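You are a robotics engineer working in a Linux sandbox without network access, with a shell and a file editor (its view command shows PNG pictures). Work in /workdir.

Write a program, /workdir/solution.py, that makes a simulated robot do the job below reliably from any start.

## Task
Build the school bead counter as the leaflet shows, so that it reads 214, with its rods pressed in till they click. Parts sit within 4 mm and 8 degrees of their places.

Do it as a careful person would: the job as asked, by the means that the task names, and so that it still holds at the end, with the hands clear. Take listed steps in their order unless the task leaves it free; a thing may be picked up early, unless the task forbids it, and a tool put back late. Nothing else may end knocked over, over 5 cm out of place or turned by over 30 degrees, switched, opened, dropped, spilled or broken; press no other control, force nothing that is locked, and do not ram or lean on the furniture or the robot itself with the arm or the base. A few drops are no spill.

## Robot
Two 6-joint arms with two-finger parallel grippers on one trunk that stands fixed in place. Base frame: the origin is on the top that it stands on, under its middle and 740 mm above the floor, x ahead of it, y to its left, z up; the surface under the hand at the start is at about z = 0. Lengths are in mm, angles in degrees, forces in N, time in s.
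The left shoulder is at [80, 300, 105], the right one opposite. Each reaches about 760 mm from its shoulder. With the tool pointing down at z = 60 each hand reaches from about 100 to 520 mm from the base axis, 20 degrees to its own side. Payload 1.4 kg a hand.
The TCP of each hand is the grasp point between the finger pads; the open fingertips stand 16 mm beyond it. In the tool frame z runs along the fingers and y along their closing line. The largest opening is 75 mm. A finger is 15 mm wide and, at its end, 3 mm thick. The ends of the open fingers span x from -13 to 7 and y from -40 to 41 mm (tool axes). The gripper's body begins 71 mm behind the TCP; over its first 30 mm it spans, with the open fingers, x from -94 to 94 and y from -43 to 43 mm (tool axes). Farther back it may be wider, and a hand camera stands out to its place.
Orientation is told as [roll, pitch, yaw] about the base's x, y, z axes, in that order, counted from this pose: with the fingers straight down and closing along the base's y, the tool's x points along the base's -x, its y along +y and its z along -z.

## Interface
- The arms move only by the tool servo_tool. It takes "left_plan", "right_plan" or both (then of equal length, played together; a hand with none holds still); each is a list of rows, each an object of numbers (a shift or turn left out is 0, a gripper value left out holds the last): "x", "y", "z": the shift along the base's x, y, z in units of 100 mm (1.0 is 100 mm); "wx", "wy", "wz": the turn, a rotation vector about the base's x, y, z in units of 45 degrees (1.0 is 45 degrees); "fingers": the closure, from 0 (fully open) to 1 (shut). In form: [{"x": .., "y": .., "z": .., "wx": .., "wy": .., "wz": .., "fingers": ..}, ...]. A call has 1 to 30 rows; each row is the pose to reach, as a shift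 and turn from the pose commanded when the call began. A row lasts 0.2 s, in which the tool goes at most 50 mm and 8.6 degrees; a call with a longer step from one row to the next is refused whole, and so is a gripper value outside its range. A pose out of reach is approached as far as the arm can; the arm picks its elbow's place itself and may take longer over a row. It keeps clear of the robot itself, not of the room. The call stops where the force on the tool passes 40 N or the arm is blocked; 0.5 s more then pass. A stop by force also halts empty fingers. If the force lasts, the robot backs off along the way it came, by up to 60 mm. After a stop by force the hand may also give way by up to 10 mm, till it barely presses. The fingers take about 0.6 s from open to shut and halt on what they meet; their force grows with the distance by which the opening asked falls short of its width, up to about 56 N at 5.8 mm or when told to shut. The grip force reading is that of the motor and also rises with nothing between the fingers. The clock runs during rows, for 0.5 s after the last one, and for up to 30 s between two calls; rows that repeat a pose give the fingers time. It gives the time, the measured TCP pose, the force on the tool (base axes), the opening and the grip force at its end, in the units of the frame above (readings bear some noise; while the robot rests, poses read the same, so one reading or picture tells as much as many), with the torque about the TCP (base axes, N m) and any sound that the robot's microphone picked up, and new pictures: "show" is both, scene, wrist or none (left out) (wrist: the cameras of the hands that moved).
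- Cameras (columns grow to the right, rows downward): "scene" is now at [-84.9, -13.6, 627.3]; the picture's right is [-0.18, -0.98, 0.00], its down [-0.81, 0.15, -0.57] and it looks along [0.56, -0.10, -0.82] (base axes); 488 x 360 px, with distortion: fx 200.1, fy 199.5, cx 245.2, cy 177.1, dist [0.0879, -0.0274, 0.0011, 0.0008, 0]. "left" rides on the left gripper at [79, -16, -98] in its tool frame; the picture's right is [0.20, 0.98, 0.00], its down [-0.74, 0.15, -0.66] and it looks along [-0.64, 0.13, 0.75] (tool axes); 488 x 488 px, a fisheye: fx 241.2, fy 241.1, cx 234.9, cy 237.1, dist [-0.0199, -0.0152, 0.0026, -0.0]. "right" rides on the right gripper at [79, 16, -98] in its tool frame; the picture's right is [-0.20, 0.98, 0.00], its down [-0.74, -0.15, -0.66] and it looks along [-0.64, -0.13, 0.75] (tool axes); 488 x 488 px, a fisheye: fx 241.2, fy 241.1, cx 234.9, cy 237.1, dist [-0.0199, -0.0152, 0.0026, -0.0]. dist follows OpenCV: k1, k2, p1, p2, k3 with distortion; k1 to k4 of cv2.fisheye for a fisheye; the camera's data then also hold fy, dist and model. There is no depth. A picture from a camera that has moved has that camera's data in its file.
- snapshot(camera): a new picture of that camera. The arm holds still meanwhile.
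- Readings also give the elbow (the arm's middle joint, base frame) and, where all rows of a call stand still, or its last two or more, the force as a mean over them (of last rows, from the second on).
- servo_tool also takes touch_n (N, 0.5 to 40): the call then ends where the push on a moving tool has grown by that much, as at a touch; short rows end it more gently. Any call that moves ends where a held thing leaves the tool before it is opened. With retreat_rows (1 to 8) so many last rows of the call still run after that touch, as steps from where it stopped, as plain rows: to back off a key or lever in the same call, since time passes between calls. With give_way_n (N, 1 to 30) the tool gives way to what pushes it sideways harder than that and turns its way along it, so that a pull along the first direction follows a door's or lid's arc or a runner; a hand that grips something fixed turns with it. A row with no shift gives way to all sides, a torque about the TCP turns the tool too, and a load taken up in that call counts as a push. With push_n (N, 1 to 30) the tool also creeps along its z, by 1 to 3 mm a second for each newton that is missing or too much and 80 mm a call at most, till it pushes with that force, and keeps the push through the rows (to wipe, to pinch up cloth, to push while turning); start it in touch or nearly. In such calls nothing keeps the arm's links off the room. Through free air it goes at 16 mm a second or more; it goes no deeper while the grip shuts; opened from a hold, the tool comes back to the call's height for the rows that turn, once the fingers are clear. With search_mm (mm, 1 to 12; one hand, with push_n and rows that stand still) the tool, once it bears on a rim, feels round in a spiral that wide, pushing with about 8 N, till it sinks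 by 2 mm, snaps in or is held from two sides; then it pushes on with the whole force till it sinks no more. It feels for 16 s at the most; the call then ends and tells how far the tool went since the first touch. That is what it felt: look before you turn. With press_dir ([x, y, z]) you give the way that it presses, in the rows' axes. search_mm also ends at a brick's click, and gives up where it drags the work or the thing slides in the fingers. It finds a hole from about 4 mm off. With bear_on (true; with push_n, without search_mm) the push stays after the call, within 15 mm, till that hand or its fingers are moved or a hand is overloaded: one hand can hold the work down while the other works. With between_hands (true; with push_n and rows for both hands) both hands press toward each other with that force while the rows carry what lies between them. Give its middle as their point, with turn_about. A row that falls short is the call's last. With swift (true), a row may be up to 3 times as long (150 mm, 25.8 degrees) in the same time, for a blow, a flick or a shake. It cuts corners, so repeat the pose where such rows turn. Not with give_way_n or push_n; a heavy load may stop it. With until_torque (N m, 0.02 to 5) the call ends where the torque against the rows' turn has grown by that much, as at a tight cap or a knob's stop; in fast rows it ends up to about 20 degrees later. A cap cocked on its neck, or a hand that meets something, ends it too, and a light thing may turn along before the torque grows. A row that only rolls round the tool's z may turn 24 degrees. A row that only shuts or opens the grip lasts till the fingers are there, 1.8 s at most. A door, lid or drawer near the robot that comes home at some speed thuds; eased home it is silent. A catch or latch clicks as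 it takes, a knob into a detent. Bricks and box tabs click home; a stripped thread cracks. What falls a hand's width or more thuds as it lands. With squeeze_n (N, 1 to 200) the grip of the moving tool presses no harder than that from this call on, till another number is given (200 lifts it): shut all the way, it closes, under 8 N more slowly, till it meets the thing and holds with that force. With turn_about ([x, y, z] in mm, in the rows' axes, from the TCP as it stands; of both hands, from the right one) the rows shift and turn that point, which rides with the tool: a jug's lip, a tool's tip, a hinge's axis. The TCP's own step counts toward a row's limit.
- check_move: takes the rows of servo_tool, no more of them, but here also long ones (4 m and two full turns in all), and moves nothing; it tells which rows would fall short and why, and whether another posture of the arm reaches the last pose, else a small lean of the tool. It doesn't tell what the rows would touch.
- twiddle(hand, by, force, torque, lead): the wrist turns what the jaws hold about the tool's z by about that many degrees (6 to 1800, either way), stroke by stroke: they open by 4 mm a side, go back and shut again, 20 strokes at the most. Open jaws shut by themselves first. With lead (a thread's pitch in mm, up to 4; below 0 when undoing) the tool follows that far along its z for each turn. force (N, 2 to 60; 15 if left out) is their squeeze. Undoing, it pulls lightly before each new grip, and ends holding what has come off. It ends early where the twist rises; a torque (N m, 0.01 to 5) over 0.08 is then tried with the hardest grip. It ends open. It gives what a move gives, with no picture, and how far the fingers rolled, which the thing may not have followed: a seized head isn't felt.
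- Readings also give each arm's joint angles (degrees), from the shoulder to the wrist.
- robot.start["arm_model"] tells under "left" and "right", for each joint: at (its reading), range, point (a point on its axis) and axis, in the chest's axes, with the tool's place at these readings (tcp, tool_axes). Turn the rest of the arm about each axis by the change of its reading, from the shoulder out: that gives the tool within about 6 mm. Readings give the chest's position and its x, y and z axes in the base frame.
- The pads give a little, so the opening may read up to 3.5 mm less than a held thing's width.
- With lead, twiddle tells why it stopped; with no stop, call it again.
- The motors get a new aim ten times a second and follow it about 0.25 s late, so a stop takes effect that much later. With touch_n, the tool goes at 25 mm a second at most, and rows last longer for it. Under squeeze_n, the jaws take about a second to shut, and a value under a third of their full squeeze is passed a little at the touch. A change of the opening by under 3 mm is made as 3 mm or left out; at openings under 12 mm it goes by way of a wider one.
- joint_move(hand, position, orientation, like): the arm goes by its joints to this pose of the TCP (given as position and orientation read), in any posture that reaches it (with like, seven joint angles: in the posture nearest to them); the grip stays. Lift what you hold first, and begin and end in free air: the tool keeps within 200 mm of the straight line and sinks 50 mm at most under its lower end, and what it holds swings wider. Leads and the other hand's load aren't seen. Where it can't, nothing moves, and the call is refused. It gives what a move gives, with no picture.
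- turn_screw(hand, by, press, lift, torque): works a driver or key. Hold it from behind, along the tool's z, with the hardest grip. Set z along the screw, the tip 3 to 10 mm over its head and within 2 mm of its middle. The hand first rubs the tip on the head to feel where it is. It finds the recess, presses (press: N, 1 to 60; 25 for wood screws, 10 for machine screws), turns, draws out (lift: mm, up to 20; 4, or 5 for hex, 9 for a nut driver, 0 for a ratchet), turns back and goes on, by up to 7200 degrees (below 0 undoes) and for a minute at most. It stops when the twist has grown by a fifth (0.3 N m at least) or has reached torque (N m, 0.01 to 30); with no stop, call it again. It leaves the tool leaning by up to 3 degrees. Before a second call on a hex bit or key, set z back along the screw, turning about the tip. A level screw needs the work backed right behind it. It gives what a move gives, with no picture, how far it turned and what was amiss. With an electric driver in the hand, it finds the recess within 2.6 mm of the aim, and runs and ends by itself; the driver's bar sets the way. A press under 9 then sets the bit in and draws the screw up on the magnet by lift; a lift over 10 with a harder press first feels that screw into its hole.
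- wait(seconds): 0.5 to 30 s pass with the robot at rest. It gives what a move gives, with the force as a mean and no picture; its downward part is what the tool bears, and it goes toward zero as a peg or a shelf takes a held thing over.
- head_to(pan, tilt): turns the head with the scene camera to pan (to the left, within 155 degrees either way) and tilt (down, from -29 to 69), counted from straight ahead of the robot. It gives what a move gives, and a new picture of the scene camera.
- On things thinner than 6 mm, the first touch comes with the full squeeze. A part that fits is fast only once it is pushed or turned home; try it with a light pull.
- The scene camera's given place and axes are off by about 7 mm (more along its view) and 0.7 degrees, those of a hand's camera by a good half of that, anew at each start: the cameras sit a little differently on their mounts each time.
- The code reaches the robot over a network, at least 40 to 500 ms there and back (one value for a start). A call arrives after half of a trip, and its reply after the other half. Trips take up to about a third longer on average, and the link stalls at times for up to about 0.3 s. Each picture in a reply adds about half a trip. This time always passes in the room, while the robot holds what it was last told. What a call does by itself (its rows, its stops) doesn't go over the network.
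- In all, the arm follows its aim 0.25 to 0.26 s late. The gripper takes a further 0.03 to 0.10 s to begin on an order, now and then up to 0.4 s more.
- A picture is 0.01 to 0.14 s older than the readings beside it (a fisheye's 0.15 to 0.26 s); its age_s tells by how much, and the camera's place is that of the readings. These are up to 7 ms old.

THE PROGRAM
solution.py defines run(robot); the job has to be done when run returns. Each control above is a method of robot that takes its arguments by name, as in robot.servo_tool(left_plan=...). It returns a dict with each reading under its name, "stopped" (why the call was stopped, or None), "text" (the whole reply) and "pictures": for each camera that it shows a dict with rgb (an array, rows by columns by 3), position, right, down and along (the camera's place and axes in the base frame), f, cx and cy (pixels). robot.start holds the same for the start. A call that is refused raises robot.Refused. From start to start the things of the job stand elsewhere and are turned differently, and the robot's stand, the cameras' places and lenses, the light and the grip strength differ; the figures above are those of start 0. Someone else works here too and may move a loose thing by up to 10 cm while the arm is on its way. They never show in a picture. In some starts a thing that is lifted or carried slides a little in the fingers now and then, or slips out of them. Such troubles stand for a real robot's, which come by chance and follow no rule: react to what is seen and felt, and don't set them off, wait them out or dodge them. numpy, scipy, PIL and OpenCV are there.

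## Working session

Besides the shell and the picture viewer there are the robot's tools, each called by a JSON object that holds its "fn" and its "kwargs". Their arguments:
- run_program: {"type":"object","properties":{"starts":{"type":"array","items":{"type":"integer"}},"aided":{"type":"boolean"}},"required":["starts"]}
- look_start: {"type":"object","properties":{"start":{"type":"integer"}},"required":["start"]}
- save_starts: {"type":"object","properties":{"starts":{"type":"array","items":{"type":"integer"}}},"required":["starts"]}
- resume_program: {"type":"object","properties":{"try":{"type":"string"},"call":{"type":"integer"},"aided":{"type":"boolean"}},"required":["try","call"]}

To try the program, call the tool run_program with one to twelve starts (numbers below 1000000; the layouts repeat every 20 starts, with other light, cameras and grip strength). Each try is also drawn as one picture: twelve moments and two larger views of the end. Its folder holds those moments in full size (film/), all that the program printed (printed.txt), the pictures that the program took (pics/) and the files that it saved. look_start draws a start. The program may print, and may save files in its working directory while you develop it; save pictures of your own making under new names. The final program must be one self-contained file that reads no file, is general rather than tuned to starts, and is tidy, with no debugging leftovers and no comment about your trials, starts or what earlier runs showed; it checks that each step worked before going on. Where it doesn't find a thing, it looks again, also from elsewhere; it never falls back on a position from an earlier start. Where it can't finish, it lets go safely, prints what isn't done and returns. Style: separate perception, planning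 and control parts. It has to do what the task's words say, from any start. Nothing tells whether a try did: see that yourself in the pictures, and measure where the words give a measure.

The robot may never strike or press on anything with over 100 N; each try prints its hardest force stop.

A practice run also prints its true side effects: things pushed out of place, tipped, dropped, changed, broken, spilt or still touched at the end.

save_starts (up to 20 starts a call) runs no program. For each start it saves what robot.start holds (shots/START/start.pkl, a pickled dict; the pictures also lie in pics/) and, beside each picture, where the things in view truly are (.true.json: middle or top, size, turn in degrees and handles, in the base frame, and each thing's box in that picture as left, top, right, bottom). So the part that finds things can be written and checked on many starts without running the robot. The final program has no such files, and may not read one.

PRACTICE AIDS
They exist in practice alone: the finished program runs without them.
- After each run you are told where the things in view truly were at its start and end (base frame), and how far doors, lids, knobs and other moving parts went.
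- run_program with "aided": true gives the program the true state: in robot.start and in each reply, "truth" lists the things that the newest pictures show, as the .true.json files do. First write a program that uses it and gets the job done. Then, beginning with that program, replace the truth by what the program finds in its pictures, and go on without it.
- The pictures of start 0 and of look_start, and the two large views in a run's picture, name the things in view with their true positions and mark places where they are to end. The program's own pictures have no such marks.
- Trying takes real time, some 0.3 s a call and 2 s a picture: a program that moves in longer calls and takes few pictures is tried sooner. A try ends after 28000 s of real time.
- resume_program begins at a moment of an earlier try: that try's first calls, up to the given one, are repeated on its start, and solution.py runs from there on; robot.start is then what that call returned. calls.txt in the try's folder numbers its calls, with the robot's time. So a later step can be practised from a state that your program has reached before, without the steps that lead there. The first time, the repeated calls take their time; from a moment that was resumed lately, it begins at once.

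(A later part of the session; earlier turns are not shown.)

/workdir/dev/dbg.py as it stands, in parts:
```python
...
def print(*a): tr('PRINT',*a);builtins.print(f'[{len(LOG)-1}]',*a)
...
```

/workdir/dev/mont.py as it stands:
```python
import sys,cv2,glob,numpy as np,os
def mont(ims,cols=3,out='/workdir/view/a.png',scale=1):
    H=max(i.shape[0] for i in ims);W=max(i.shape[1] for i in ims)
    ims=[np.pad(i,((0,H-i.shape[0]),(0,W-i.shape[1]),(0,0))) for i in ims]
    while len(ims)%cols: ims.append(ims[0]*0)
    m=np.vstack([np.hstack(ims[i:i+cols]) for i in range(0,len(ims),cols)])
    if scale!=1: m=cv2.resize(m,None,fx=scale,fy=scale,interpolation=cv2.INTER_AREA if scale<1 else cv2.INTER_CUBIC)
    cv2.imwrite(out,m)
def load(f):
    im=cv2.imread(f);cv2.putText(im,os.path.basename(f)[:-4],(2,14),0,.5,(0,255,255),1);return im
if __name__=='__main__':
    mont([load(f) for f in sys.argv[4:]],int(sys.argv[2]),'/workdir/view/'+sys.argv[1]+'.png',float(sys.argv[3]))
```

{"fn": "run_program", "kwargs": {"starts": [14,1,0], "aided": true}}

```text
start 14: the program ran to its end; ended at 711 s after 539 calls; force stops 0; side effects: bead tray is still touched; yellow bead is still touched; picture: runs/008_start14/film.png
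truly, at the start (base frame, mm): bead counter base middle [282.0, -141.0, 15.0], turned -87.0 degrees; red bead middle [235.0, 148.0, 11.0], turned -90.0 degrees; red bead middle [235.0, 52.0, 11.0], turned -90.0 degrees; yellow bead middle [178.0, 176.0, 7.0], turned 161.0 degrees; green bead middle [291.0, 172.0, 11.0], turned -90.0 degrees; green bead middle [291.0, 124.0, 11.0], turned -90.0 degrees; green bead middle [291.0, 76.0, 11.0], turned -90.0 degrees; green bead middle [291.0, 28.0, 11.0], turned -90.0 degrees; blue top rail middle [244.0, -398.0, 13.0], turned -88.0 degrees; wooden counter rod middle [314.0, -340.0, 81.0], turned -88.0 degrees; wooden counter rod middle [316.0, -395.0, 81.0], turned -88.0 degrees; wooden counter rod middle [318.0, -450.0, 81.0], turned -88.0 degrees; teal t-shirt middle [327.0, 369.0, 37.0], its own corners (two of the hem, then the upper outer ends) [[327.0, 289.0, 2.0], [316.0, 363.0, 1.0], [421.0, 418.0, 1.0], [244.0, 315.0, 1.0]], the middle of its top edge [341.0, 453.0, 5.0], 19% lying open; white rod tray middle [276.0, -397.0, 15.0], turned -88.0 degrees; bead counter leaflet middle [617.0, -149.0, 133.0], turned -88.0 degrees; white bead tray middle [263.0, 100.0, 7.0], turned -90.0 degrees
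truly, at the end (base frame, mm): bead counter base middle [283.0, -141.0, 15.0], turned -86.0 degrees; red bead middle [278.0, -81.0, 50.0], turned -89.0 degrees; red bead middle [279.0, -81.0, 37.0], turned -87.0 degrees; yellow bead middle [274.0, -495.0, 213.0], turned 33.0 degrees; green bead middle [197.0, -571.0, 214.0], turned 137.0 degrees; green bead middle [131.0, -509.0, 221.0], turned 133.0 degrees; green bead middle [105.0, -488.0, 223.0], turned 136.0 degrees; green bead middle [77.0, -471.0, 226.0], turned 138.0 degrees; blue top rail middle [244.0, -397.0, 13.0], turned -88.0 degrees; wooden counter rod middle [279.0, -81.0, 85.0], turned -27.0 degrees; wooden counter rod middle [284.0, -142.0, 85.0], turned -40.0 degrees; wooden counter rod middle [287.0, -202.0, 85.0], turned -16.0 degrees; white bead tray middle [164.0, -505.0, 216.0], turned 138.0 degrees; teal t-shirt middle [327.0, 369.0, 37.0], its own corners (two of the hem, then the upper outer ends) [[327.0, 289.0, 2.0], [316.0, 363.0, 1.0], [421.0, 418.0, 1.0], [244.0, 315.0, 1.0]], the middle of its top edge [341.0, 453.0, 5.0], 19% lying open; white rod tray middle [276.0, -396.0, 15.0], turned -88.0 degrees; blue shorts middle [332.0, -659.0, 32.0], its own corners (two of the hem, then the upper outer ends) [[296.0, -698.0, 1.0], [412.0, -672.0, 1.0], [366.0, -624.0, 4.0], [334.0, -601.0, 1.0]], the middle of its top edge [361.0, -555.0, 20.0], 23% lying open
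[215] threading a yellow bead: the yellow bead doesn't go in
[253] threading a yellow bead: the base isn't where it was
[285] threading a yellow bead: the base isn't where it was
[341] threading a yellow bead: the yellow bead doesn't go in
[382] threading a yellow bead: the yellow bead doesn't go in
[415] threading a yellow bead: the base isn't where it was
[483] threading a yellow bead: the yellow bead doesn't go in
[536] threading a yellow bead: the yellow bead doesn't go in
[538] Not done: threading a yellow bead, and the steps after it.
calls 540 pics 95 cpu 152

start 1: the program ran to its end; ended at 453 s after 298 calls; force stops 0; side effects: none; picture: runs/008_start1/film.png
truly, at the start (base frame, mm): bead counter base middle [291.0, -162.0, 15.0], turned -124.0 degrees; red bead middle [307.0, 227.0, 7.0], turned -118.0 degrees; red bead middle [311.0, 72.0, 11.0], turned 0.0 degrees; yellow bead middle [263.0, 72.0, 11.0], turned 0.0 degrees; green bead middle [183.0, 232.0, 7.0], turned -27.0 degrees; green bead middle [239.0, 128.0, 11.0], turned 0.0 degrees; green bead middle [287.0, 128.0, 11.0], turned 0.0 degrees; green bead middle [335.0, 128.0, 11.0], turned 0.0 degrees; blue top rail middle [241.0, -390.0, 13.0], turned -90.0 degrees; wooden counter rod middle [313.0, -335.0, 81.0], turned -90.0 degrees; wooden counter rod middle [313.0, -390.0, 81.0], turned -90.0 degrees; wooden counter rod middle [313.0, -445.0, 81.0], turned -90.0 degrees; teal t-shirt middle [327.0, 369.0, 37.0], its own corners (two of the hem, then the upper outer ends) [[327.0, 289.0, 2.0], [316.0, 363.0, 1.0], [421.0, 418.0, 1.0], [244.0, 315.0, 1.0]], the middle of its top edge [341.0, 453.0, 5.0], 19% lying open; white rod tray middle [273.0, -390.0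, 15.0], turned -90.0 degrees; white bead tray middle [263.0, 100.0, 7.0], turned 0.0 degrees; bead counter leaflet middle [562.0, -51.0, 133.0], turned -80.0 degrees
truly, at the end (base frame, mm): bead counter base middle [291.0, -162.0, 15.0], turned -124.0 degrees; red bead middle [325.0, -113.0, 50.0], turned -137.0 degrees; red bead middle [324.0, -113.0, 37.0], turned -4.0 degrees; yellow bead middle [292.0, -162.0, 37.0], turned -34.0 degrees; green bead middle [257.0, -212.0, 76.0], turned -78.0 degrees; green bead middle [258.0, -211.0, 37.0], turned -16.0 degrees; green bead middle [258.0, -211.0, 50.0], turned -16.0 degrees; green bead middle [258.0, -212.0, 63.0], turned -16.0 degrees; blue top rail middle [291.0, -163.0, 159.0], turned 56.0 degrees; wooden counter rod middle [325.0, -112.0, 85.0], turned -49.0 degrees; wooden counter rod middle [291.0, -162.0, 85.0], turned -48.0 degrees; wooden counter rod middle [258.0, -212.0, 85.0], turned -34.0 degrees; teal t-shirt middle [327.0, 369.0, 37.0], its own corners (two of the hem, then the upper outer ends) [[327.0, 289.0, 2.0], [316.0, 363.0, 1.0], [421.0, 418.0, 1.0], [244.0, 315.0, 1.0]], the middle of its top edge [341.0, 453.0, 5.0], 19% lying open; white rod tray middle [273.0, -390.0, 15.0], turned -90.0 degrees; blue shorts middle [332.0, -659.0, 32.0], its own corners (two of the hem, then the upper outer ends) [[296.0, -698.0, 1.0], [412.0, -672.0, 1.0], [366.0, -624.0, 4.0], [334.0, -601.0, 1.0]], the middle of its top edge [361.0, -555.0, 20.0], 23% lying open; sealed plug carton middle [628.0, 475.0, 45.0], turned -84.0 degrees
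[297] The bead counter is built and reads 214.
calls 299 pics 62 cpu 58

start 0: the program ran to its end; ended at 468 s after 277 calls; force stops 0; side effects: none; picture: runs/008_start0/film.png
truly, at the start (base frame, mm): bead counter base middle [239.0, -201.0, 15.0], turned -23.0 degrees; red bead middle [119.0, 154.0, 7.0], turned -70.0 degrees; red bead middle [185.0, 2.0, 11.0], turned -90.0 degrees; yellow bead middle [200.0, 182.0, 7.0], turned 8.0 degrees; green bead middle [257.0, 179.0, 7.0], turned -72.0 degrees; green bead middle [176.0, 101.0, 11.0], turned 90.0 degrees; green bead middle [241.0, 26.0, 11.0], turned -90.0 degrees; green bead middle [241.0, -22.0, 11.0], turned -90.0 degrees; blue top rail middle [188.0, -428.0, 13.0], turned -88.0 degrees; wooden counter rod middle [258.0, -370.0, 81.0], turned -88.0 degrees; wooden counter rod middle [260.0, -425.0, 81.0], turned -88.0 degrees; wooden counter rod middle [262.0, -480.0, 81.0], turned -88.0 degrees; blue shorts middle [282.0, -709.0, 32.0], its own corners (two of the hem, then the upper outer ends) [[246.0, -748.0, 1.0], [362.0, -722.0, 1.0], [316.0, -674.0, 4.0], [284.0, -651.0, 1.0]], the middle of its top edge [311.0, -605.0, 20.0], 23% lying open; teal t-shirt middle [277.0, 320.0, 36.0], its own corners (two of the hem, then the upper outer ends) [[277.0, 239.0, 2.0], [266.0, 313.0, 1.0], [371.0, 368.0, 1.0], [194.0, 265.0, 1.0]], the middle of its top edge [291.0, 403.0, 5.0], 19% lying open; white rod tray middle [220.0, -427.0, 15.0], turned -88.0 degrees; sealed plug carton middle [578.0, 425.0, 45.0], turned -84.0 degrees
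truly, at the end (base frame, mm): bead counter base middle [239.0, -201.0, 15.0], turned -23.0 degrees; red bead middle [183.0, -179.0, 50.0], turned -167.0 degrees; red bead middle [183.0, -179.0, 37.0], turned -99.0 degrees; yellow bead middle [238.0, -202.0, 37.0], turned -53.0 degrees; green bead middle [293.0, -224.0, 76.0], turned -142.0 degrees; green bead middle [294.0, -224.0, 63.0], turned 114.0 degrees; green bead middle [294.0, -224.0, 50.0], turned -96.0 degrees; green bead middle [294.0, -225.0, 37.0], turned -134.0 degrees; blue top rail middle [237.0, -200.0, 159.0], turned -22.0 degrees; wooden counter rod middle [183.0, -178.0, 85.0], turned -37.0 degrees; wooden counter rod middle [238.0, -201.0, 85.0], turned -38.0 degrees; wooden counter rod middle [294.0, -224.0, 85.0], turned -23.0 degrees; white rod tray middle [221.0, -427.0, 15.0], turned -88.0 degrees; teal t-shirt middle [277.0, 320.0, 36.0], its own corners (two of the hem, then the upper outer ends) [[277.0, 239.0, 2.0], [266.0, 313.0, 1.0], [371.0, 368.0, 1.0], [194.0, 265.0, 1.0]], the middle of its top edge [291.0, 403.0, 5.0], 19% lying open; blue shorts middle [282.0, -709.0, 32.0], its own corners (two of the hem, then the upper outer ends) [[246.0, -748.0, 1.0], [362.0, -722.0, 1.0], [316.0, -674.0, 4.0], [284.0, -651.0, 1.0]], the middle of its top edge [311.0, -605.0, 20.0], 23% lying open; sealed plug carton middle [578.0, 425.0, 45.0], turned -84.0 degrees
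[276] The bead counter is built and reads 214.
calls 278 pics 59 cpu 55
```

```bash
cd /workdir/runs/008_start14; head -95 trace.txt | cut -c1-250; ls *.jpg | head -45 | tr '\n' ' '
```

```text
[0 0s] == finding the parts
[0 0s] overview [('B', [274.0, -133.0]), ('bt', [256.0, 111.0]), ('R', [230.0, 160.0]), ('R', [228.0, 63.0]), ('Y', [173.0, 188.0]), ('G', [285.0, 87.0]), ('G', [287.0, 184.0]), ('G', [285.0, 39.0]), ('G', [285.0, 135.0])]
[4 11s] calibrate True
[4 11s] look f*99 f*99 B99 bt99 R99 R99 Y99 G99 G99 G99 G99 sense 0.0
[7 21s] calibrate True
[7 21s] look B99 bt94 R81 R99 G99 G98 G99 sense -3.0
[7 21s] == pressing in a rod
[8 21s] overview [('B', [272.0, -137.0]), ('bt', [258.0, 104.0]), ('rt', [258.0, -388.0]), ('RL', [226.0, -386.0]), ('R', [231.0, 153.0]), ('R', [229.0, 57.0]), ('Y', [176.0, 182.0]), ('G', [285.0, 80.0]), ('G', [287.0, 176.0]), ('G', [284.0, 32.0]),
[10 32s] look B99 rt94 H95 r!33 r!25 r!27 H97 r74 r73 r78 H99 RL99 r82 r79 r87 | rt [ 260.  -392.3    6.5] e[-16.    4.7  -8.5] sense -3.0
[10 32s] PICK rod r [ 300. -337.  126.] L13 d-5 m27 o 34
[13 37s] look B98 rt99 H98 RL99 r87 r72 r85 | H [ 303.3 -390.1   17.5] sense -3.0
[15 39s] look B99 rt99 H92 RL99 r92 r87 r80 | H [ 302.5 -390.3   17.6] sense -3.0
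[18 43s] grasped 8.7 [ 7.8  0.  43.7] [-12.7   0.  -55.9]
[18 43s] stance r [268. -79. 149.] L13 d1 m22
[21 48s] look B99 bt99 r*99 R58 R94 Y!42 Y62 G99 G99 G99 G95 | B [ 272.6 -137.7   15. ] e[-9.4  3.3  0. ] | r [267.5 -78.5 161.5] e[-7.5  1.5  0.5] held [-0.   0.  -0.  -0.2 -0.1  0. ] sense -3.0
[24 51s] look B99 bt93 r*97 R79 R92 Y65 G99 G90 G98 G97 | B [ 272.8 -138.2   15. ] e[-9.2  2.8  0. ] | r [270.5 -77.8 110.8] e[-8.5  1.2  0.8] held [ 0.1  0.2  0.3 -0.1  0.2  0. ] sense -3.0
[26 54s] push 0 rest [-0.9 -1.1  5.9] F [0.2 0.5 3.8] w 8.7
[27 57s] HEARD snap STOP None
[27 57s] push 17.0 rest [-1.1 -0.9 -1.5] F [-0.9 -0.4 15.3] w 8.7
[31 61s] look B99 bt99 r88 R92 R94 Y65 G98 G95 G99 G98 | B [ 272.8 -138.2   15. ] e[-9.2  2.8  0. ] sense -3.0
[31 61s] == pressing in a rod
[31 61s] PICK rod r [ 300. -390.  126.] L13 d7 m28 o 34
[34 68s] look B99 rt99 H98 RL99 r83 r85 | H [ 302.4 -391.2   17.5] sense -3.0
[36 70s] look B99 rt99 H95 RL99 r89 r83 | H [ 302.7 -391.3   17.4] sense -3.0
[38 72s] grasped 8.7 [ 8.7  0.  44. ] [-12.8  -0.  -55.8]
[38 72s] stance r [ 271. -139.  150.] L13 d-5 m22
[41 78s] look B99 bt96 rt99 H99 RL99 r*99 r94 R96 R99 Y67 G98 G95 G99 G97 | B [ 272.7 -138.3   15. ] e[-9.3  2.7  0. ] | r [ 273.2 -138.4  159.1] e[-8.8  0.6 -0.9] held [-0.3 -0.   0.5 -0.  -0.3  0. ] sense -3.0
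[43 80s] look B99 bt96 rt99 H99 r*82 r96 R96 R99 Y67 G95 G88 G98 G99 | B [ 272.8 -138.6   15. ] e[-9.2  2.4  0. ] | r [ 269.7 -140.1  110.3] e[-11.3  -0.1  -1.7] held [ 1.   0.2  1.1 -0.2  0.6  0. ] sense -6.0
[47 85s] push 0 rest [-0.6  0.1 10.7] F [-1.4 -0.5  8.5] w 8.7
[48 87s] push 0 rest [ 1.2  0.8 -1.5] F [-0.3 -0.5 -2. ] w 8.7
[48 87s] MISSED excess 1.5
[51 88s] look B99 bt96 rt99 H99 r*93 r95 R96 R99 Y58 G97 G90 G99 G97 | B [ 272.6 -138.4   15. ] e[-9.4  2.6  0. ] | r [ 274.3 -138.2  111.7] e[-9.7  1.8  0.7] held [-0.9 -0.1 -0.5  0.1 -0.3 -0. ] sense -9.0
[58 96s] push 0 rest [-0.8 -0.3  6. ] F [-0.1  0.5  4.5] w 8.7
[59 98s] HEARD snap STOP None
[59 98s] push 17.0 rest [-1.2 -0.3 -1.3] F [ 0.1 -0.4 14.4] w 8.7
[63 102s] look B99 bt96 rt94 H99 RL99 r84 r95 R96 R99 Y60 G95 G93 G99 G97 | B [ 272.6 -138.3   15. ] e[-9.4  2.7  0. ] sense -9.0
[63 102s] == pressing in a rod
[63 102s] PICK rod r [ 301. -444.  126.] L13 d2 m28 o 34
[66 109s] look rt99 H99 RL96 r84 | H [ 302.5 -391.    17.3] sense -9.0
[68 111s] look rt99 H99 RL97 r89 | H [ 302.8 -390.9   17.2] sense -9.0
[71 115s] grasped 8.7 [ 8.1  0.  43.6] [-12.6   0.  -55.9]
[71 115s] stance r [ 274. -199.  149.] L13 d7 m21
[74 120s] look B99 bt95 rt99 H99 RL99 r*93 r94 r94 R96 R99 G97 G95 G97 | B [ 272.5 -138.2   15. ] e[-9.5  2.8  0. ] | r [ 278.2 -199.   160.3] e[-9.8  2.  -1.7] held [-0.2 -0.2  0.7  0.1 -0.3 -0. ] sense -9.0
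[79 125s] look B99 bt90 rt99 H99 RL90 r*96 r95 r85 R96 R99 Y50 G94 G87 G99 G99 | B [ 272.4 -138.3   15. ] e[-9.6  2.7  0. ] | r [ 276.1 -197.7  110.8] e[-10.9   2.3  -1.2] held [ 0.1 -0.1  0.4  0.  -0.  -0. ] sense -9.0
[83 131s] push 0 rest [ 0.  -0.9  4.3] F [-1.1 -0.9  2.6] w 8.7
[84 133s] HEARD snap STOP None
[84 133s] push 17.0 rest [-0.4 -0.3 -3.3] F [-0.3 -0.5 15.6] w 8.7
[88 137s] look B99 bt94 rt98 H99 RL96 r82 r94 r94 R96 R99 G97 G95 G95 | B [ 272.3 -138.5   15. ] e[-9.7  2.5  0. ] sense -9.0
[88 137s] == reading the labels
[88 137s] == threading a red bead
[88 137s] PICK red bead r [225.  53.  23.] L20 d-21 m54 o 50
[91 144s] look B99 bt!30 bt98 r86 R99 R96 Y76 G99 G99 G99 | R [228.3  55.8  10.5] e[-6.7  3.8 -0.5] sense -9.0
[93 146s] look B99 bt99 R70 R90 Y!37 Y73 G97 G97 G94 | R [228.4  56.   10.5] e[-6.6  4.  -0.5] sense -9.0
[97 151s] grasped 32.1 [-0.1 -0.  13.6] [-19.2  -0.  -54. ]
[97 151s] stance r [267. -82. 180.] L20 d1 m23
[100 157s] look B99 bt90 r90 r94 r92 R79 R*99 Y67 G95 G93 G99 G97 | B [ 272.5 -138.6   15. ] e[-9.5  2.4  0. ] | R [268.5 -78.2 189.9] e[-7.5  1.8 -0.1] held [ 0.9  0.1  1.2 -0.   0.1  0. ] sense -9.0
[102 158s] look B99 bt97 r89 r94 r94 R96 R*96 Y60 G95 G90 G99 G97 | B [ 272.6 -138.7   15. ] e[-9.4  2.3  0. ] | R [270.1 -80.3 173.6] e[-7.9  1.7  0.6] held [ 1.   0.1  1.1 -0.   0.   0. ] sense -9.0
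[109 166s] push 0 rest [ 1.3  1.1 -0.3] F [-0.1  0.4  0.1] w 32.0
[110 168s] push 0 rest [1.5 1.3 1.7] F [ 0.  -0.2  0.3] w 32.0
[114 172s] look B99 bt89 r89 r92 r81 R94 R95 Y60 G98 G88 G99 G97 | B [ 272.9 -138.6   15. ] e[-9.1  2.4  0. ] | R [270.9 -78.5  36.6] e[-8.1  2.5 -0.4] sense -9.0
[114 172s] == threading a red bead
[114 172s] PICK red bead r [227. 150.  23.] L20 d-23 m44 o 50
[117 180s] look bt98 R77 Y73 G69 G85 G75 G94 | R [230.  152.2  10.5] e[-5.   4.2 -0.5] sense -9.0
[119 182s] look bt88 R92 Y85 G81 G99 G83 G97 | R [230.1 151.9  10.5] e[-4.9  3.9 -0.5] sense -9.0
[122 186s] grasped 32.3 [ 0.9  0.  13.7] [-19.7   0.  -53.8]
[122 186s] stance r [268. -82. 180.] L20 d1 m23
[125 193s] look B99 bt88 r91 r90 r78 R*96 R95 Y62 G99 G93 G99 G97 | B [ 273.2 -138.4   15. ] e[-8.8  2.6  0. ] | R [270.8 -79.7 194.1] e[-7.2  2.3  0.1] held [-0.   0.1 -0.1 -0.1 -0.3  0. ] sense -9.0
[127 195s] look B99 bt97 r92 r92 r86 R*99 R95 Y62 G98 G95 G99 G99 | B [ 273.3 -138.4   15. ] e[-8.7  2.6  0. ] | R [269.9 -80.4 172.3] e[-7.1  2.6  0.3] held [-0.   0.1 -0.1 -0.  -0.4  0. ] sense -9.0
[131 200s] push 0 rest [-0.6  0.7  0.1] F [ 0.4 -0.6  0.5] w 32.3
[132 202s] push 0 rest [-0.4  0.6  1. ] F [-0.7  1.1 -0.4] w 32.3
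[136 206s] look B99 bt99 r91 r91 r89 Y64 G99 G98 G99 G97 | B [ 273.  -138.3   15. ] e[-9.   2.7  0. ] | R [270.3 -78.3  49.5] e[-7.7  2.7 -0.5] sense -9.0
[136 206s] == threading a yellow bead
[136 206s] PICK yellow bead r [173. 178.  19.] L20 d13 m43 o 50
[139 213s] look bt99 Y88 G68 G96 G94 | Y [173.6 181.8   6.5] e[-4.4  5.8 -0.5] sense -9.0
[141 215s] look bt99 Y98 G92 G88 | Y [173.8 181.7   6.5] e[-4.2  5.7 -0.5] sense -9.0
[148 222s] unsettled [ 0.9 -0.2 -2. ] 0.6 F [-0.9  0.6  8. ]
[149 227s] grasped 35.0 [ 1.8  0.  15.5] [-20.2   0.  -53.6]
[149 227s] stance r [ 270. -141.  182.] L21 d-5 m22
[150 230s] lag 24.7 2.5 [  1.7  -3.3 -24.4] F [0.6 2.2 0.3]
[152 234s] look B86 bt!0 bt!0 H!0 r53 r92 r93 Y*!24 Y*59 G!0 G!0 G!0 G!0 G!0 G!0 G!0 G!0 G78 | B [ 273.4 -138.4   15. ] e[-8.6  2.6  0. ] | Y [ 279.2 -131.4  189. ] e[-2.8  4.6 -6. ] held [-3.6  0.4  8.4  0.1  7.3 -0. ] sense -9.0
[152 234s] stance r [ 263. -146.  187.] L28 d-5 m28
[154 238s] look B!68 B83 bt!0 bt!0 H!0 r!35 r94 r95 Y*!38 Y*57 G!0 G!0 G!0 G!0 G68 G!0 G!0 | B [ 271.4 -140.    15. ] e[-10.6   1.    0. ] | Y [ 269.7 -142.7  187.7] e[-5.3  2.3 -2.3] held [-2.7  0.3  3.4  0.  -3.3 -0. ] sense -9.0
[154 238s] stance r [ 266. -144.  185.] L17 d-4 m18
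[156 242s] look B84 bt!0 bt!0 rt!0 rt!0 rt!0 rt!14 H!0 r!43 r93 r93 Y*!26 Y*59 G!0 G!0 G!0 G!0 G!0 G!0 | B [ 271.5 -139.    15. ] e[-10.5   2.    0. ] | Y [ 275.1 -137.5  183.8] e[-3.9  3.5 -7.2] held [-3.3  0.4  7.9  0.1  7.  -0. ] sense -9.0
[158 245s] look B84 bt!0 bt!0 H!0 r!29 r96 r95 Y*52 G!0 G!0 G!0 G!0 G73 G!0 G!0 | B [ 271.6 -138.9   15. ] e[-10.4   2.1   0. ] | Y [ 265.3 -144.2  178.2] e[-8.7  0.8  0.2] held [-0.3  0.3  0.   0.  -0.3 -0. ] sense -9.0
[160 248s] look B83 bt!0 bt!0 H!0 r45 r92 r97 Y*!42 Y*62 G!0 G!0 G!0 G!0 G!17 G80 G!0 G!0 | B [ 272.  -138.6   15. ] e[-10.    2.4   0. ] | Y [ 278.4 -135.1  165.8] e[-2.6  4.9 -7.2] held [-3.3  0.4  8.1  0.1  6.2 -0. ] sense -9.0
[162 251s] look B87 bt!0 bt!0 H!0 r!34 r95 r97 Y*!35 Y*51 G!0 G!0 G!0 G!0 G!0 G!0 G99 | B [ 271.8 -138.6   15. ] e[-10.2   2.4   0. ] | Y [ 268.7 -141.5  178.1] e[-6.3  3.5 -1.9] held [-2.4  0.3  3.2  0.  -3.6 -0. ] sense -9.0
[165 254s] look B88 bt!0 bt!0 rt!0 rt!0 rt!0 H!0 r!39 r92 r97 Y*!21 Y*65 G!0 G!0 G!0 G!0 G!0 | B [ 271.8 -138.8   15. ] e[-10.2   2.2   0. ] | Y [ 273.9 -137.8  167.1] e[-4.1  4.2 -6.9] held [-3.   0.4  7.6  0.1  6.1 -0. ] sense -9.0
[168 261s] push 0 rest [ 3.7  0.2 11.2] F [-0.6 -1.1  3.8] w 34.9
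[169 262s] push 0 rest [ 1.1 -0.8 -1. ] F [-0.2 -0.6 -2. ] w 34.9
[169 262s] MISSED excess 2.5
[171 263s] look B86 bt!0 bt!0 r!33 r95 r96 Y*58 G!0 G!0 G!0 G!0 | B [ 271.7 -138.5   15. ] e[-10.3   2.5   0. ] | Y [ 271.4 -139.7  172. ] e[-3.6  4.3 -5. ] held [ 1.2  0.2  1.3  0.  -0.3 -0. ] sense -9.0
[176 270s] push 0 rest [ 4.   0.3 12. ] F [-0.6  0.1  5.2] w 34.9
[177 272s] push 0 rest [ 1.4 -1.1 -1.5] F [-0.5  0.7 -2. ] w 34.9
[177 272s] MISSED excess 1.7
o000.jpg o004.jpg o007.jpg o008.jpg o010.jpg o013.jpg o015.jpg o021.jpg o024.jpg o031.jpg o034.jpg o036.jpg o041.jpg o043.jpg o051.jpg o063.jpg o066.jpg o068.jpg o074.jpg o079.jpg o088.jpg o091.jpg o093.jpg o100.jpg o102.jpg o114.jpg o117.jpg o119.jpg o125.jpg o127.jpg o136.jpg o139.jpg o141.jpg o152.jpg o154.jpg o156.jpg o158.jpg o160.jpg o162.jpg o165.jpg o171.jpg o180.jpg o192.jpg o203.jpg o210.jpg 
```

```bash
cd /workdir/runs/008_start14; python3 ../../dev/mont.py a 3 0.5 o139.jpg o141.jpg o152.jpg o041.jpg o043.jpg o051.jpg; python3 - <<'E'
import pickle,numpy as np
L=pickle.load(open('log.pkl','rb'))
for i in list(range(42,60))+list(range(139,151)):
    n,k,r=L[i]
    if n=='servo_tool':
        row=k['right_plan'][-1];print(i,len(k['right_plan']),np.round([row[a]*100 for a in 'xyz'],1),np.round([row[a]*45 for a in('wx','wy','wz')],2),r['right_position'],r['right_orientation'],r['right_contact_force'],r['right_grip_width'])
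    else: print(i,n,r.get('truth') and [(t['name'][:8],t['centre'],t['tilt']) for t in r['truth'] if 'rod' in t['name'] and 'tray' not in t['name'] or 'yellow' in t['name']])
E
```

```text
42 5 [ -1.3  -0.8 -48.3] [-0.03  0.04  0.  ] [277.4, -130.9, 160.0] [1.9, -16.1, 32.0] [-0.7, 0.3, -0.1] 8.7
43 snapshot [('yellow b', [178.0, 176.0, 7.0], 0), ('wooden c', [278.0, -81.0, 85.0], 0), ('wooden c', [281.0, -140.0, 112.0], 1), ('wooden c', [318.0, -450.0, 81.0], 0)]
44 1 [ 2.2  1.3 -2.2] [ 0.29 -0.94 -0.1 ] [278.6, -129.9, 158.3] [1.5, -16.7, 32.3] [0.6, 0.1, -0.4] 8.7
45 1 [ 1.3  0.6 -0.5] [-0.02  0.02 -0.  ] [279.0, -129.7, 158.2] [1.5, -16.7, 32.2] [0.3, -0.4, 0.7] 8.7
46 1 [ 1.   0.3 -0.4] [-0.02  0.02 -0.  ] [279.7, -129.1, 157.8] [1.5, -16.9, 32.2] [-0.6, 0.6, 0.8] 8.7
47 5 [ -0.6  -0.8 -15.9] [ 0.1  -0.11 -0.09] [279.2, -130.6, 152.9] [1.6, -18.0, 32.1] [-1.4, -0.5, 8.5] 8.7
48 5 [ 0.8 -0.7 19. ] [-0.01  0.01 -0.21] [281.3, -130.2, 159.6] [1.5, -17.4, 32.0] [-0.3, -0.5, -2.0] 8.7
49 1 [-1.9 -1.2 -0.2] [-0.02  0.03  0.  ] [281.0, -129.8, 159.9] [1.5, -17.4, 32.1] [0.7, 0.4, 1.8] 8.7
50 1 [-1.9 -1.1 -0.5] [-0.02  0.04  0.  ] [279.0, -130.2, 159.6] [1.5, -17.4, 32.2] [-0.1, -0.7, 0.1] 8.7
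51 snapshot [('yellow b', [178.0, 176.0, 7.0], 0), ('wooden c', [279.0, -81.0, 85.0], 0), ('wooden c', [284.0, -140.0, 111.0], 1), ('wooden c', [318.0, -450.0, 81.0], 0)]
52 1 [-1.2 -0.1 -3.9] [-0.26  0.78  0.  ] [277.2, -132.0, 156.4] [1.6, -16.7, 31.9] [0.0, -0.1, -0.4] 8.7
53 1 [ 1.1  1.1 -0.7] [-0.01  0.02  0.  ] [277.1, -131.6, 156.2] [1.6, -16.7, 31.9] [-0.3, -0.5, 0.0] 8.7
54 1 [ 0.9  1.1 -0.5] [-0.01  0.03  0.  ] [278.0, -131.3, 155.0] [1.6, -16.6, 31.9] [1.0, 0.3, -0.7] 8.7
55 1 [0.4 0.6 0.7] [-0.02  0.03  0.  ] [278.7, -131.2, 154.7] [1.6, -16.4, 31.7] [-1.0, -0.8, -1.2] 8.7
56 1 [0.3 0.4 0.9] [-0.02  0.03  0.  ] [279.5, -130.2, 155.5] [1.6, -16.6, 31.8] [-0.8, -0.5, -1.0] 8.7
57 1 [-1.1 -0.5  0.2] [-0.02  0.03  0.  ] [278.7, -130.1, 155.6] [1.6, -16.5, 31.9] [0.1, -0.1, -0.9] 8.7
58 5 [ -0.7  -0.4 -15.9] [ 0.09 -0.01  0.25] [277.2, -130.5, 145.8] [1.7, -16.6, 31.9] [-0.1, 0.5, 4.5] 8.7
59 8 [-14.6 -11.3 -34.8] [-4.55  5.72  0.07] [276.6, -130.7, 131.3] [1.7, -16.0, 32.1] [0.1, -0.4, 14.4] 8.7
139 snapshot [('yellow b', [178.0, 176.0, 7.0], 0), ('wooden c', [278.0, -81.0, 85.0], 0), ('wooden c', [282.0, -141.0, 85.0], 0), ('wooden c', [286.0, -201.0, 85.0], 0)]
140 3 [  1.1  -0.1 -28.3] [ 0.79 -0.24 -1.02] [166.3, 188.7, 49.6] [0.9, -24.9, 88.7] [0.7, 1.6, 0.7] 50.3
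141 snapshot [('yellow b', [178.0, 176.0, 7.0], 0), ('wooden c', [278.0, -81.0, 85.0], 0), ('wooden c', [282.0, -141.0, 85.0], 0), ('wooden c', [286.0, -201.0, 85.0], 0)]
142 2 [  1.1  -0.7 -19.8] [-0.04 -0.   -0.  ] [166.6, 188.5, 32.8] [0.8, -25.3, 88.7] [0.5, 0.1, 0.6] 50.3
143 1 [ 1.1 -0.8 -3.7] [-0.91  0.09 -0.06] [166.9, 188.1, 32.1] [0.9, -24.7, 88.7] [-1.4, -1.3, 0.7] 50.3
144 1 [ 1.1 -0.4 -2.9] [-0.04  0.   -0.  ] [167.1, 188.1, 32.0] [0.8, -24.7, 88.7] [-0.9, -0.1, 1.6] 50.2
145 1 [ 0.8 -0.4 -2.8] [-0.04  0.   -0.  ] [167.2, 188.1, 31.8] [0.9, -24.7, 88.7] [-1.0, 0.2, 4.2] 50.2
146 1 [ 1.  -0.5 -2.6] [-0.04  0.   -0.  ] [167.3, 188.0, 31.6] [0.8, -24.7, 88.7] [-1.4, 0.6, 4.7] 50.2
147 1 [ 0.8 -0.4 -2.4] [-0.04  0.   -0.  ] [167.5, 188.0, 31.5] [0.8, -24.7, 88.7] [-1.9, 0.3, 7.2] 50.2
148 1 [ 0.7 -0.4 -2.3] [-0.04  0.   -0.  ] [167.7, 187.9, 31.4] [0.9, -25.0, 88.7] [-0.9, 0.6, 8.0] 50.2
149 1 [0. 0. 0.] [0. 0. 0.] [169.3, 188.4, 31.8] [0.9, -25.1, 88.9] [-0.4, 0.7, 5.2] 35.0
150 11 [-1.000e-01 -6.000e-01  1.856e+02] [ 8.75 -2.07  0.  ] [171.2, 184.8, 192.3] [-0.2, -31.6, 89.1] [0.6, 2.2, 0.3] 34.9
```

```bash
cd /workdir && wc -l src/*.py && cat src/00*.py src/10_geometry.py 2>/dev/null
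```

```text
  327 src/10_geometry.py
  255 src/20_parts.py
  418 src/30_vision.py
  219 src/35_scene.py
  288 src/40_planning.py
  283 src/50_control.py
  135 src/60_task.py
 1925 total
"""Builds the school bead counter so that it reads 214.

The program has four parts:
  models      the arms' kinematics and errors, and the shapes of the parts;
  perception  finds the parts and fits their outlines, which also calibrates arms and cameras;
  planning    chooses grips and ways that are within reach and clear of other things;
  control     moves the hands and runs the leaflet's steps, checking each one.
Lengths are in mm, angles in degrees, forces in N; poses are 4 x 4 matrices.
"""
import functools
import itertools

import cv2
import numpy as np
from scipy import ndimage

# ======================================================================================
# Geometry
# ======================================================================================

EX, EY, EZ = np.eye(3)
TOOL_DOWN = np.diag([-1.0, 1.0, -1.0])
WIDEST = 75.0


def unit(v):
    return v / (np.linalg.norm(v, axis=-1, keepdims=True) + 1e-12)


def wrap(angle):
    return (angle + 180.0) % 360.0 - 180.0


def rotation(turn):
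    """The rotation matrix of a rotation vector in degrees."""
    return cv2.Rodrigues(np.radians(np.asarray(turn, float)))[0]


def turn_of(matrix):
    """The rotation vector, in degrees, of a rotation matrix."""
    skew = np.array([matrix[2, 1] - matrix[1, 2], matrix[0, 2] - matrix[2, 0], matrix[1, 0] - matrix[0, 1]])
    return unit(skew) * np.degrees(np.arctan2(np.linalg.norm(skew), np.trace(matrix[:3, :3]) - 1))


def turn_between(a, b):
    """The shortest rotation vector that takes direction a to direction b."""
    axis = np.cross(a, b)
    return unit(axis) * np.degrees(np.arctan2(np.linalg.norm(axis), np.dot(a, b)))


def frame(position=(0, 0, 0), axes=np.eye(3)):
    pose = np.eye(4)
    pose[:3, :3], pose[:3, 3] = axes, position
    return pose


def flat_frame(position, heading=0.0):
    return frame(position, rotation(EZ * heading))


def inverse(pose):
    return frame(-pose[:3, :3].T @ pose[:3, 3], pose[:3, :3].T)


def apply(pose, points):
    return np.asarray(points, float) @ pose[:3, :3].T + pose[:3, 3]


def shifted(pose, shift):
    return frame(pose[:3, 3] + shift, pose[:3, :3])


def between(a, b, share):
    """The pose a share of the straight way from pose a to pose b."""
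    turn = turn_of(b[:3, :3] @ a[:3, :3].T)
    return frame(a[:3, 3] + share * (b[:3, 3] - a[:3, 3]), rotation(share * turn) @ a[:3, :3])


def gap_between(a, b):
    """The distance and the angle from pose a to pose b."""
    return np.linalg.norm(b[:3, 3] - a[:3, 3]), np.linalg.norm(turn_of(b[:3, :3] @ a[:3, :3].T))


def bearing(v):
    return np.degrees(np.arctan2(v[1], v[0]))


def direction(heading):
    return rotation(EZ * heading) @ EX


def attitude(heading, lean):
    """Tool axes with a level closing line and the fingers leaning from straight down toward heading."""
    return rotation(EZ * heading) @ rotation(-EY * lean) @ TOOL_DOWN


def ring(radius, z, count):
    angles = np.linspace(0, 2 * np.pi, count, endpoint=False)
    return np.c_[radius * np.cos(angles), radius * np.sin(angles), np.full(count, float(z))]


def shift_twists(axes):
    """The twists (6 x n, about the base frame's origin) of 1 mm along each of the axes (n x 3)."""
    return np.vstack([axes.T, np.zeros_like(axes.T)])


def turn_twists(axes, points):
    """The twists of one degree about each of the axes through the points."""
    return np.radians(np.vstack([np.cross(points, axes).T, axes.T]))


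# ======================================================================================
# Models: what is believed about arms, cameras and parts
# ======================================================================================

class Belief:
    """One Gaussian over all errors of arms and cameras and all poses of parts."""

    def __init__(self):
        self.mean = np.zeros(0)
        self.cov = np.zeros((0, 0))

    def add(self, sigma):
        block = np.arange(len(sigma)) + len(self.mean)
        self.mean = np.pad(self.mean, (0, len(sigma)))
        self.cov = np.pad(self.cov, (0, len(sigma)))
        self.reset(block, sigma)
        return block

    def reset(self, block, sigma):
        self.fade(block, 0.0, sigma)

    def fade(self, block, keep, sigma):
        """Keeps only a share of what is known about a block and makes up the rest with sigma."""
        self.mean[block] *= keep
        self.cov[block, :] *= keep
        self.cov[:, block] *= keep
        self.loosen(block, np.sqrt(1 - keep ** 2) * np.asarray(sigma))

    def loosen(self, block, sigma, ways=None):
        """Adds doubt of sigma along each entry of a block, or else along each column of ways."""
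        modes = (np.eye(len(block)) if ways is None else ways) * sigma
        self.cov[np.ix_(block, block)] += modes @ modes.T

    def save(self):
        return self.mean.copy(), self.cov.copy()

    def restore(self, saved):
        self.mean, self.cov = saved[0].copy(), saved[1].copy()

    def correct(self, prior, jacobian, miss, weight):
        """One iteration of a Kalman update of the saved prior; miss is measured less predicted."""
        mean, cov = prior
        used = np.flatnonzero(np.abs(jacobian).sum(0))
        jacobian = jacobian[:, used]
        information = jacobian.T @ (jacobian * weight[:, None])
        pull = jacobian.T @ (weight * (miss + jacobian @ (self.mean - mean)[used]))
        gain = cov[:, used] @ np.linalg.inv(np.eye(len(used)) + information @ cov[np.ix_(used, used)])
        self.mean = mean + gain @ pull
        cov = cov - gain @ information @ cov[used, :]
        self.cov = (cov + cov.T) / 2


class Kinematics:
    """Closed-form kinematics of one arm: a turning foot, three pitch joints, a side joint and a roll."""
    SHOULDER = np.array([20.0, 0.0, 105.0])
    UPPER_ARM = np.array([0.0, 0.0, 264.0])
    FOREARM = np.array([-60.0, 0.0, 245.0])
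    WRIST = np.array([0.0, 0.0, 74.0])
    HAND = np.array([-44.0, 0.0, -165.5])
    LOW = np.array([-145.0, -88.0, 28.0, -88.0, -88.0, -118.0])
    HIGH = np.array([145.0, 118.0, 175.0, 88.0, 88.0, 118.0])

    def __init__(self, foot):
        self.foot = np.array([foot[0], foot[1], 0.0])

    def chain(self, joints):
        """The tool's pose, and a point on and the direction of each joint's axis."""
        yaw = rotation(EZ * joints[0])
        upper, fore, wrist = (yaw @ rotation(EY * pitch) for pitch in np.cumsum(joints[1:4]))
        shoulder = self.foot + yaw @ self.SHOULDER
        elbow = shoulder + upper @ self.UPPER_ARM
        knuckle = elbow + fore @ self.FOREARM
        centre = knuckle + wrist @ self.WRIST
        side = wrist @ TOOL_DOWN @ rotation(EX * joints[4])
        roll = side @ rotation(EZ * joints[5])
        points = np.array([self.foot, shoulder, elbow, knuckle, centre, centre])
        axes = np.array([EZ, yaw[:, 1], yaw[:, 1], yaw[:, 1], side[:, 0], side[:, 2]])
        return frame(centre + roll @ self.HAND, roll @ TOOL_DOWN), points, axes

    def joints(self, pose):
        """Joint angles for a pose; beyond the arm's reach the elbow comes out straight."""
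        roll = pose[:3, :3] @ TOOL_DOWN
        centre = pose[:3, 3] - roll @ self.HAND - self.foot
        yaw = bearing(centre)
        local = rotation(-EZ * yaw) @ roll
        pitch = np.degrees(np.arctan2(local[0, 2], local[2, 2]))
        span = rotation(-EZ * yaw) @ centre + rotation(EY * pitch) @ self.WRIST - self.SHOULDER
        upper, fore, reach = (np.linalg.norm(v) for v in (self.UPPER_ARM, self.FOREARM, span))
        bend = np.arccos(np.clip((reach ** 2 - upper ** 2 - fore ** 2) / (2 * upper * fore), -1, 1))
        lead = np.arctan2(fore * np.sin(bend), upper + fore * np.cos(bend))
        shoulder = np.degrees(np.arctan2(span[0], span[2]) - lead)
        elbow = np.degrees(bend - np.arctan2(self.FOREARM[0], self.FOREARM[2]))
        return np.array([yaw, shoulder, elbow, wrap(pitch + 180 - shoulder - elbow),
                         np.degrees(np.arcsin(np.clip(-local[1, 2], -1, 1))), bearing(local[1, 1::-1])])

    def margin(self, joints):
        """Degrees left to the nearest joint limit."""
        return min((joints - self.LOW).min(), (self.HIGH - joints).min())


class Arm:
    """Where a hand truly is, given its readings: joint offsets, sag, play and a constant shift."""
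    OFFSET_SIGMA = np.array([0.8, 1.2, 1.2, 3.0, 3.0, 2.5])
    SLACK_SIGMA = np.array([0.07, 0.07, 0.1, 0.15, 0.15, 0.15])
    SAG = np.array([0.1, 0.1, 0.3])
    SAG_SIGMA = np.array([0.08, 0.12, 0.3])
    LINK_WEIGHTS = np.array([14.0, 10.0, 13.0])
    PLAY = 0.13

    def __init__(self, belief, side, foot, reading):
        self.belief, self.side = belief, side
        self.kinematics = Kinematics(foot)
        self.foot = self.kinematics.foot
        self.offset = belief.add(self.OFFSET_SIGMA)
        self.slack = belief.add(self.SLACK_SIGMA)
        self.sag = belief.add(self.SAG_SIGMA)
        self.play = belief.add([0.08])
        self.shift = belief.add([12.0, 12.0, 8.0])
        self.reading = reading
        self.opening = WIDEST
        self.load = None
        self.swing = 0.0
        self._joints = self.kinematics.joints(reading)

    def moved_to(self, reading):
        """Takes a new reading; what was known of the passing errors fades with the way gone."""
        joints = self.kinematics.joints(reading)
        travel = joints - self._joints
        self.swing = np.clip(self.swing + travel[0] / self.PLAY, -1, 1)
        self.belief.fade(self.slack, np.exp(-np.abs(travel).max() / 25), self.SLACK_SIGMA)
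        self.reading, self._joints = reading, joints

    def _loads(self, joints):
        """Gravity's torque (N m) on the three pitch joints."""
        tool, points, axes = self.kinematics.chain(joints)
        out = np.cross(axes[1], EZ)
        reach = np.append(points[1:4] @ out, tool[:3, 3] @ out) / 1000
        middles = (reach[:-1] + reach[1:]) / 2
        return np.array([self.LINK_WEIGHTS[i:] @ (middles[i:] - reach[i]) for i in range(3)])

    def _joint_errors(self, joints):
        mean = self.belief.mean
        errors = mean[self.offset] + mean[self.slack]
        errors[0] -= (self.PLAY + mean[self.play][0]) * self.swing
        errors[1:4] += (self.SAG + mean[self.sag]) * self._loads(joints)
        return errors

    def pose(self):
        joints = self._joints + self._joint_errors(self._joints)
        return shifted(self.kinematics.chain(joints)[0], self.belief.mean[self.shift])

    def twists(self):
        """How the true pose changes with each entry of the belief."""
        _, points, axes = self.kinematics.chain(self._joints + self._joint_errors(self._joints))
        turns = turn_twists(axes, points + self.belief.mean[self.shift])
        twists = np.zeros((6, len(self.belief.mean)))
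        twists[:, self.offset] = twists[:, self.slack] = turns
        twists[:, self.sag] = turns[:, 1:4] * self._loads(self._joints)
        twists[:, self.play] = -turns[:, :1] * self.swing
        twists[:, self.shift] = shift_twists(np.eye(3))
        return twists

    def joints_for(self, pose):
        """The joint readings at which the hand truly has this pose."""
        joints = self.kinematics.joints(shifted(pose, -self.belief.mean[self.shift]))
        return joints - self._joint_errors(joints)

    def reading_for(self, pose):
        return self.kinematics.chain(self.joints_for(pose))[0]

    def margin(self, pose):
        """Degrees left to the nearest joint limit at this true pose."""
        joints = self.kinematics.joints(shifted(pose, -self.belief.mean[self.shift]))
        return self.kinematics.margin(joints - self.belief.mean[self.offset])


class Body:
    """A rigid thing whose pose, in its parent's frame or else the base frame, is part of the belief."""

    def __init__(self, belief, pose=np.eye(4), sigma=np.zeros(6), parent=None):
        self.belief = belief
        self.block = belief.add(np.zeros(6))
        self.origin, self.parent, self.pivot = pose, parent, np.zeros(3)
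        self.loosen(sigma)

    def place(self, pose, sigma, parent=None, pivot=(0, 0, 0)):
        """Starts anew from this pose in the parent's frame."""
        self.origin, self.parent, self.pivot = pose, parent, np.asarray(pivot, float)
        self.belief.reset(self.block, np.zeros(6))
        self.loosen(sigma)

    def loosen(self, sigma):
        """Adds doubt: three shifts along the body's axes, and three turns about them through its pivot."""
        axes = self.local_pose()[:3, :3].T
        turns = np.vstack([np.radians(np.cross(self.pivot @ axes, axes)).T, axes.T])
        self.belief.loosen(self.block, np.asarray(sigma, float), np.hstack([shift_twists(axes), turns]))

    def local_pose(self):
        change = self.belief.mean[self.block]
        return frame(self.origin[:3, 3] + change[:3], rotation(change[3:]) @ self.origin[:3, :3])

    def pose(self):
        return self.local_pose() if self.parent is None else self.parent.pose() @ self.local_pose()

    def position(self):
        return self.pose()[:3, 3]

    def twists(self):
        if self.parent is None:
            axes, twists = np.eye(3), np.zeros((6, len(self.belief.mean)))
        else:
            axes, twists = self.parent.pose()[:3, :3].T, self.parent.twists()
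        twists[:, self.block] = np.hstack([shift_twists(axes), turn_twists(axes, self.position())])
        return twists
```

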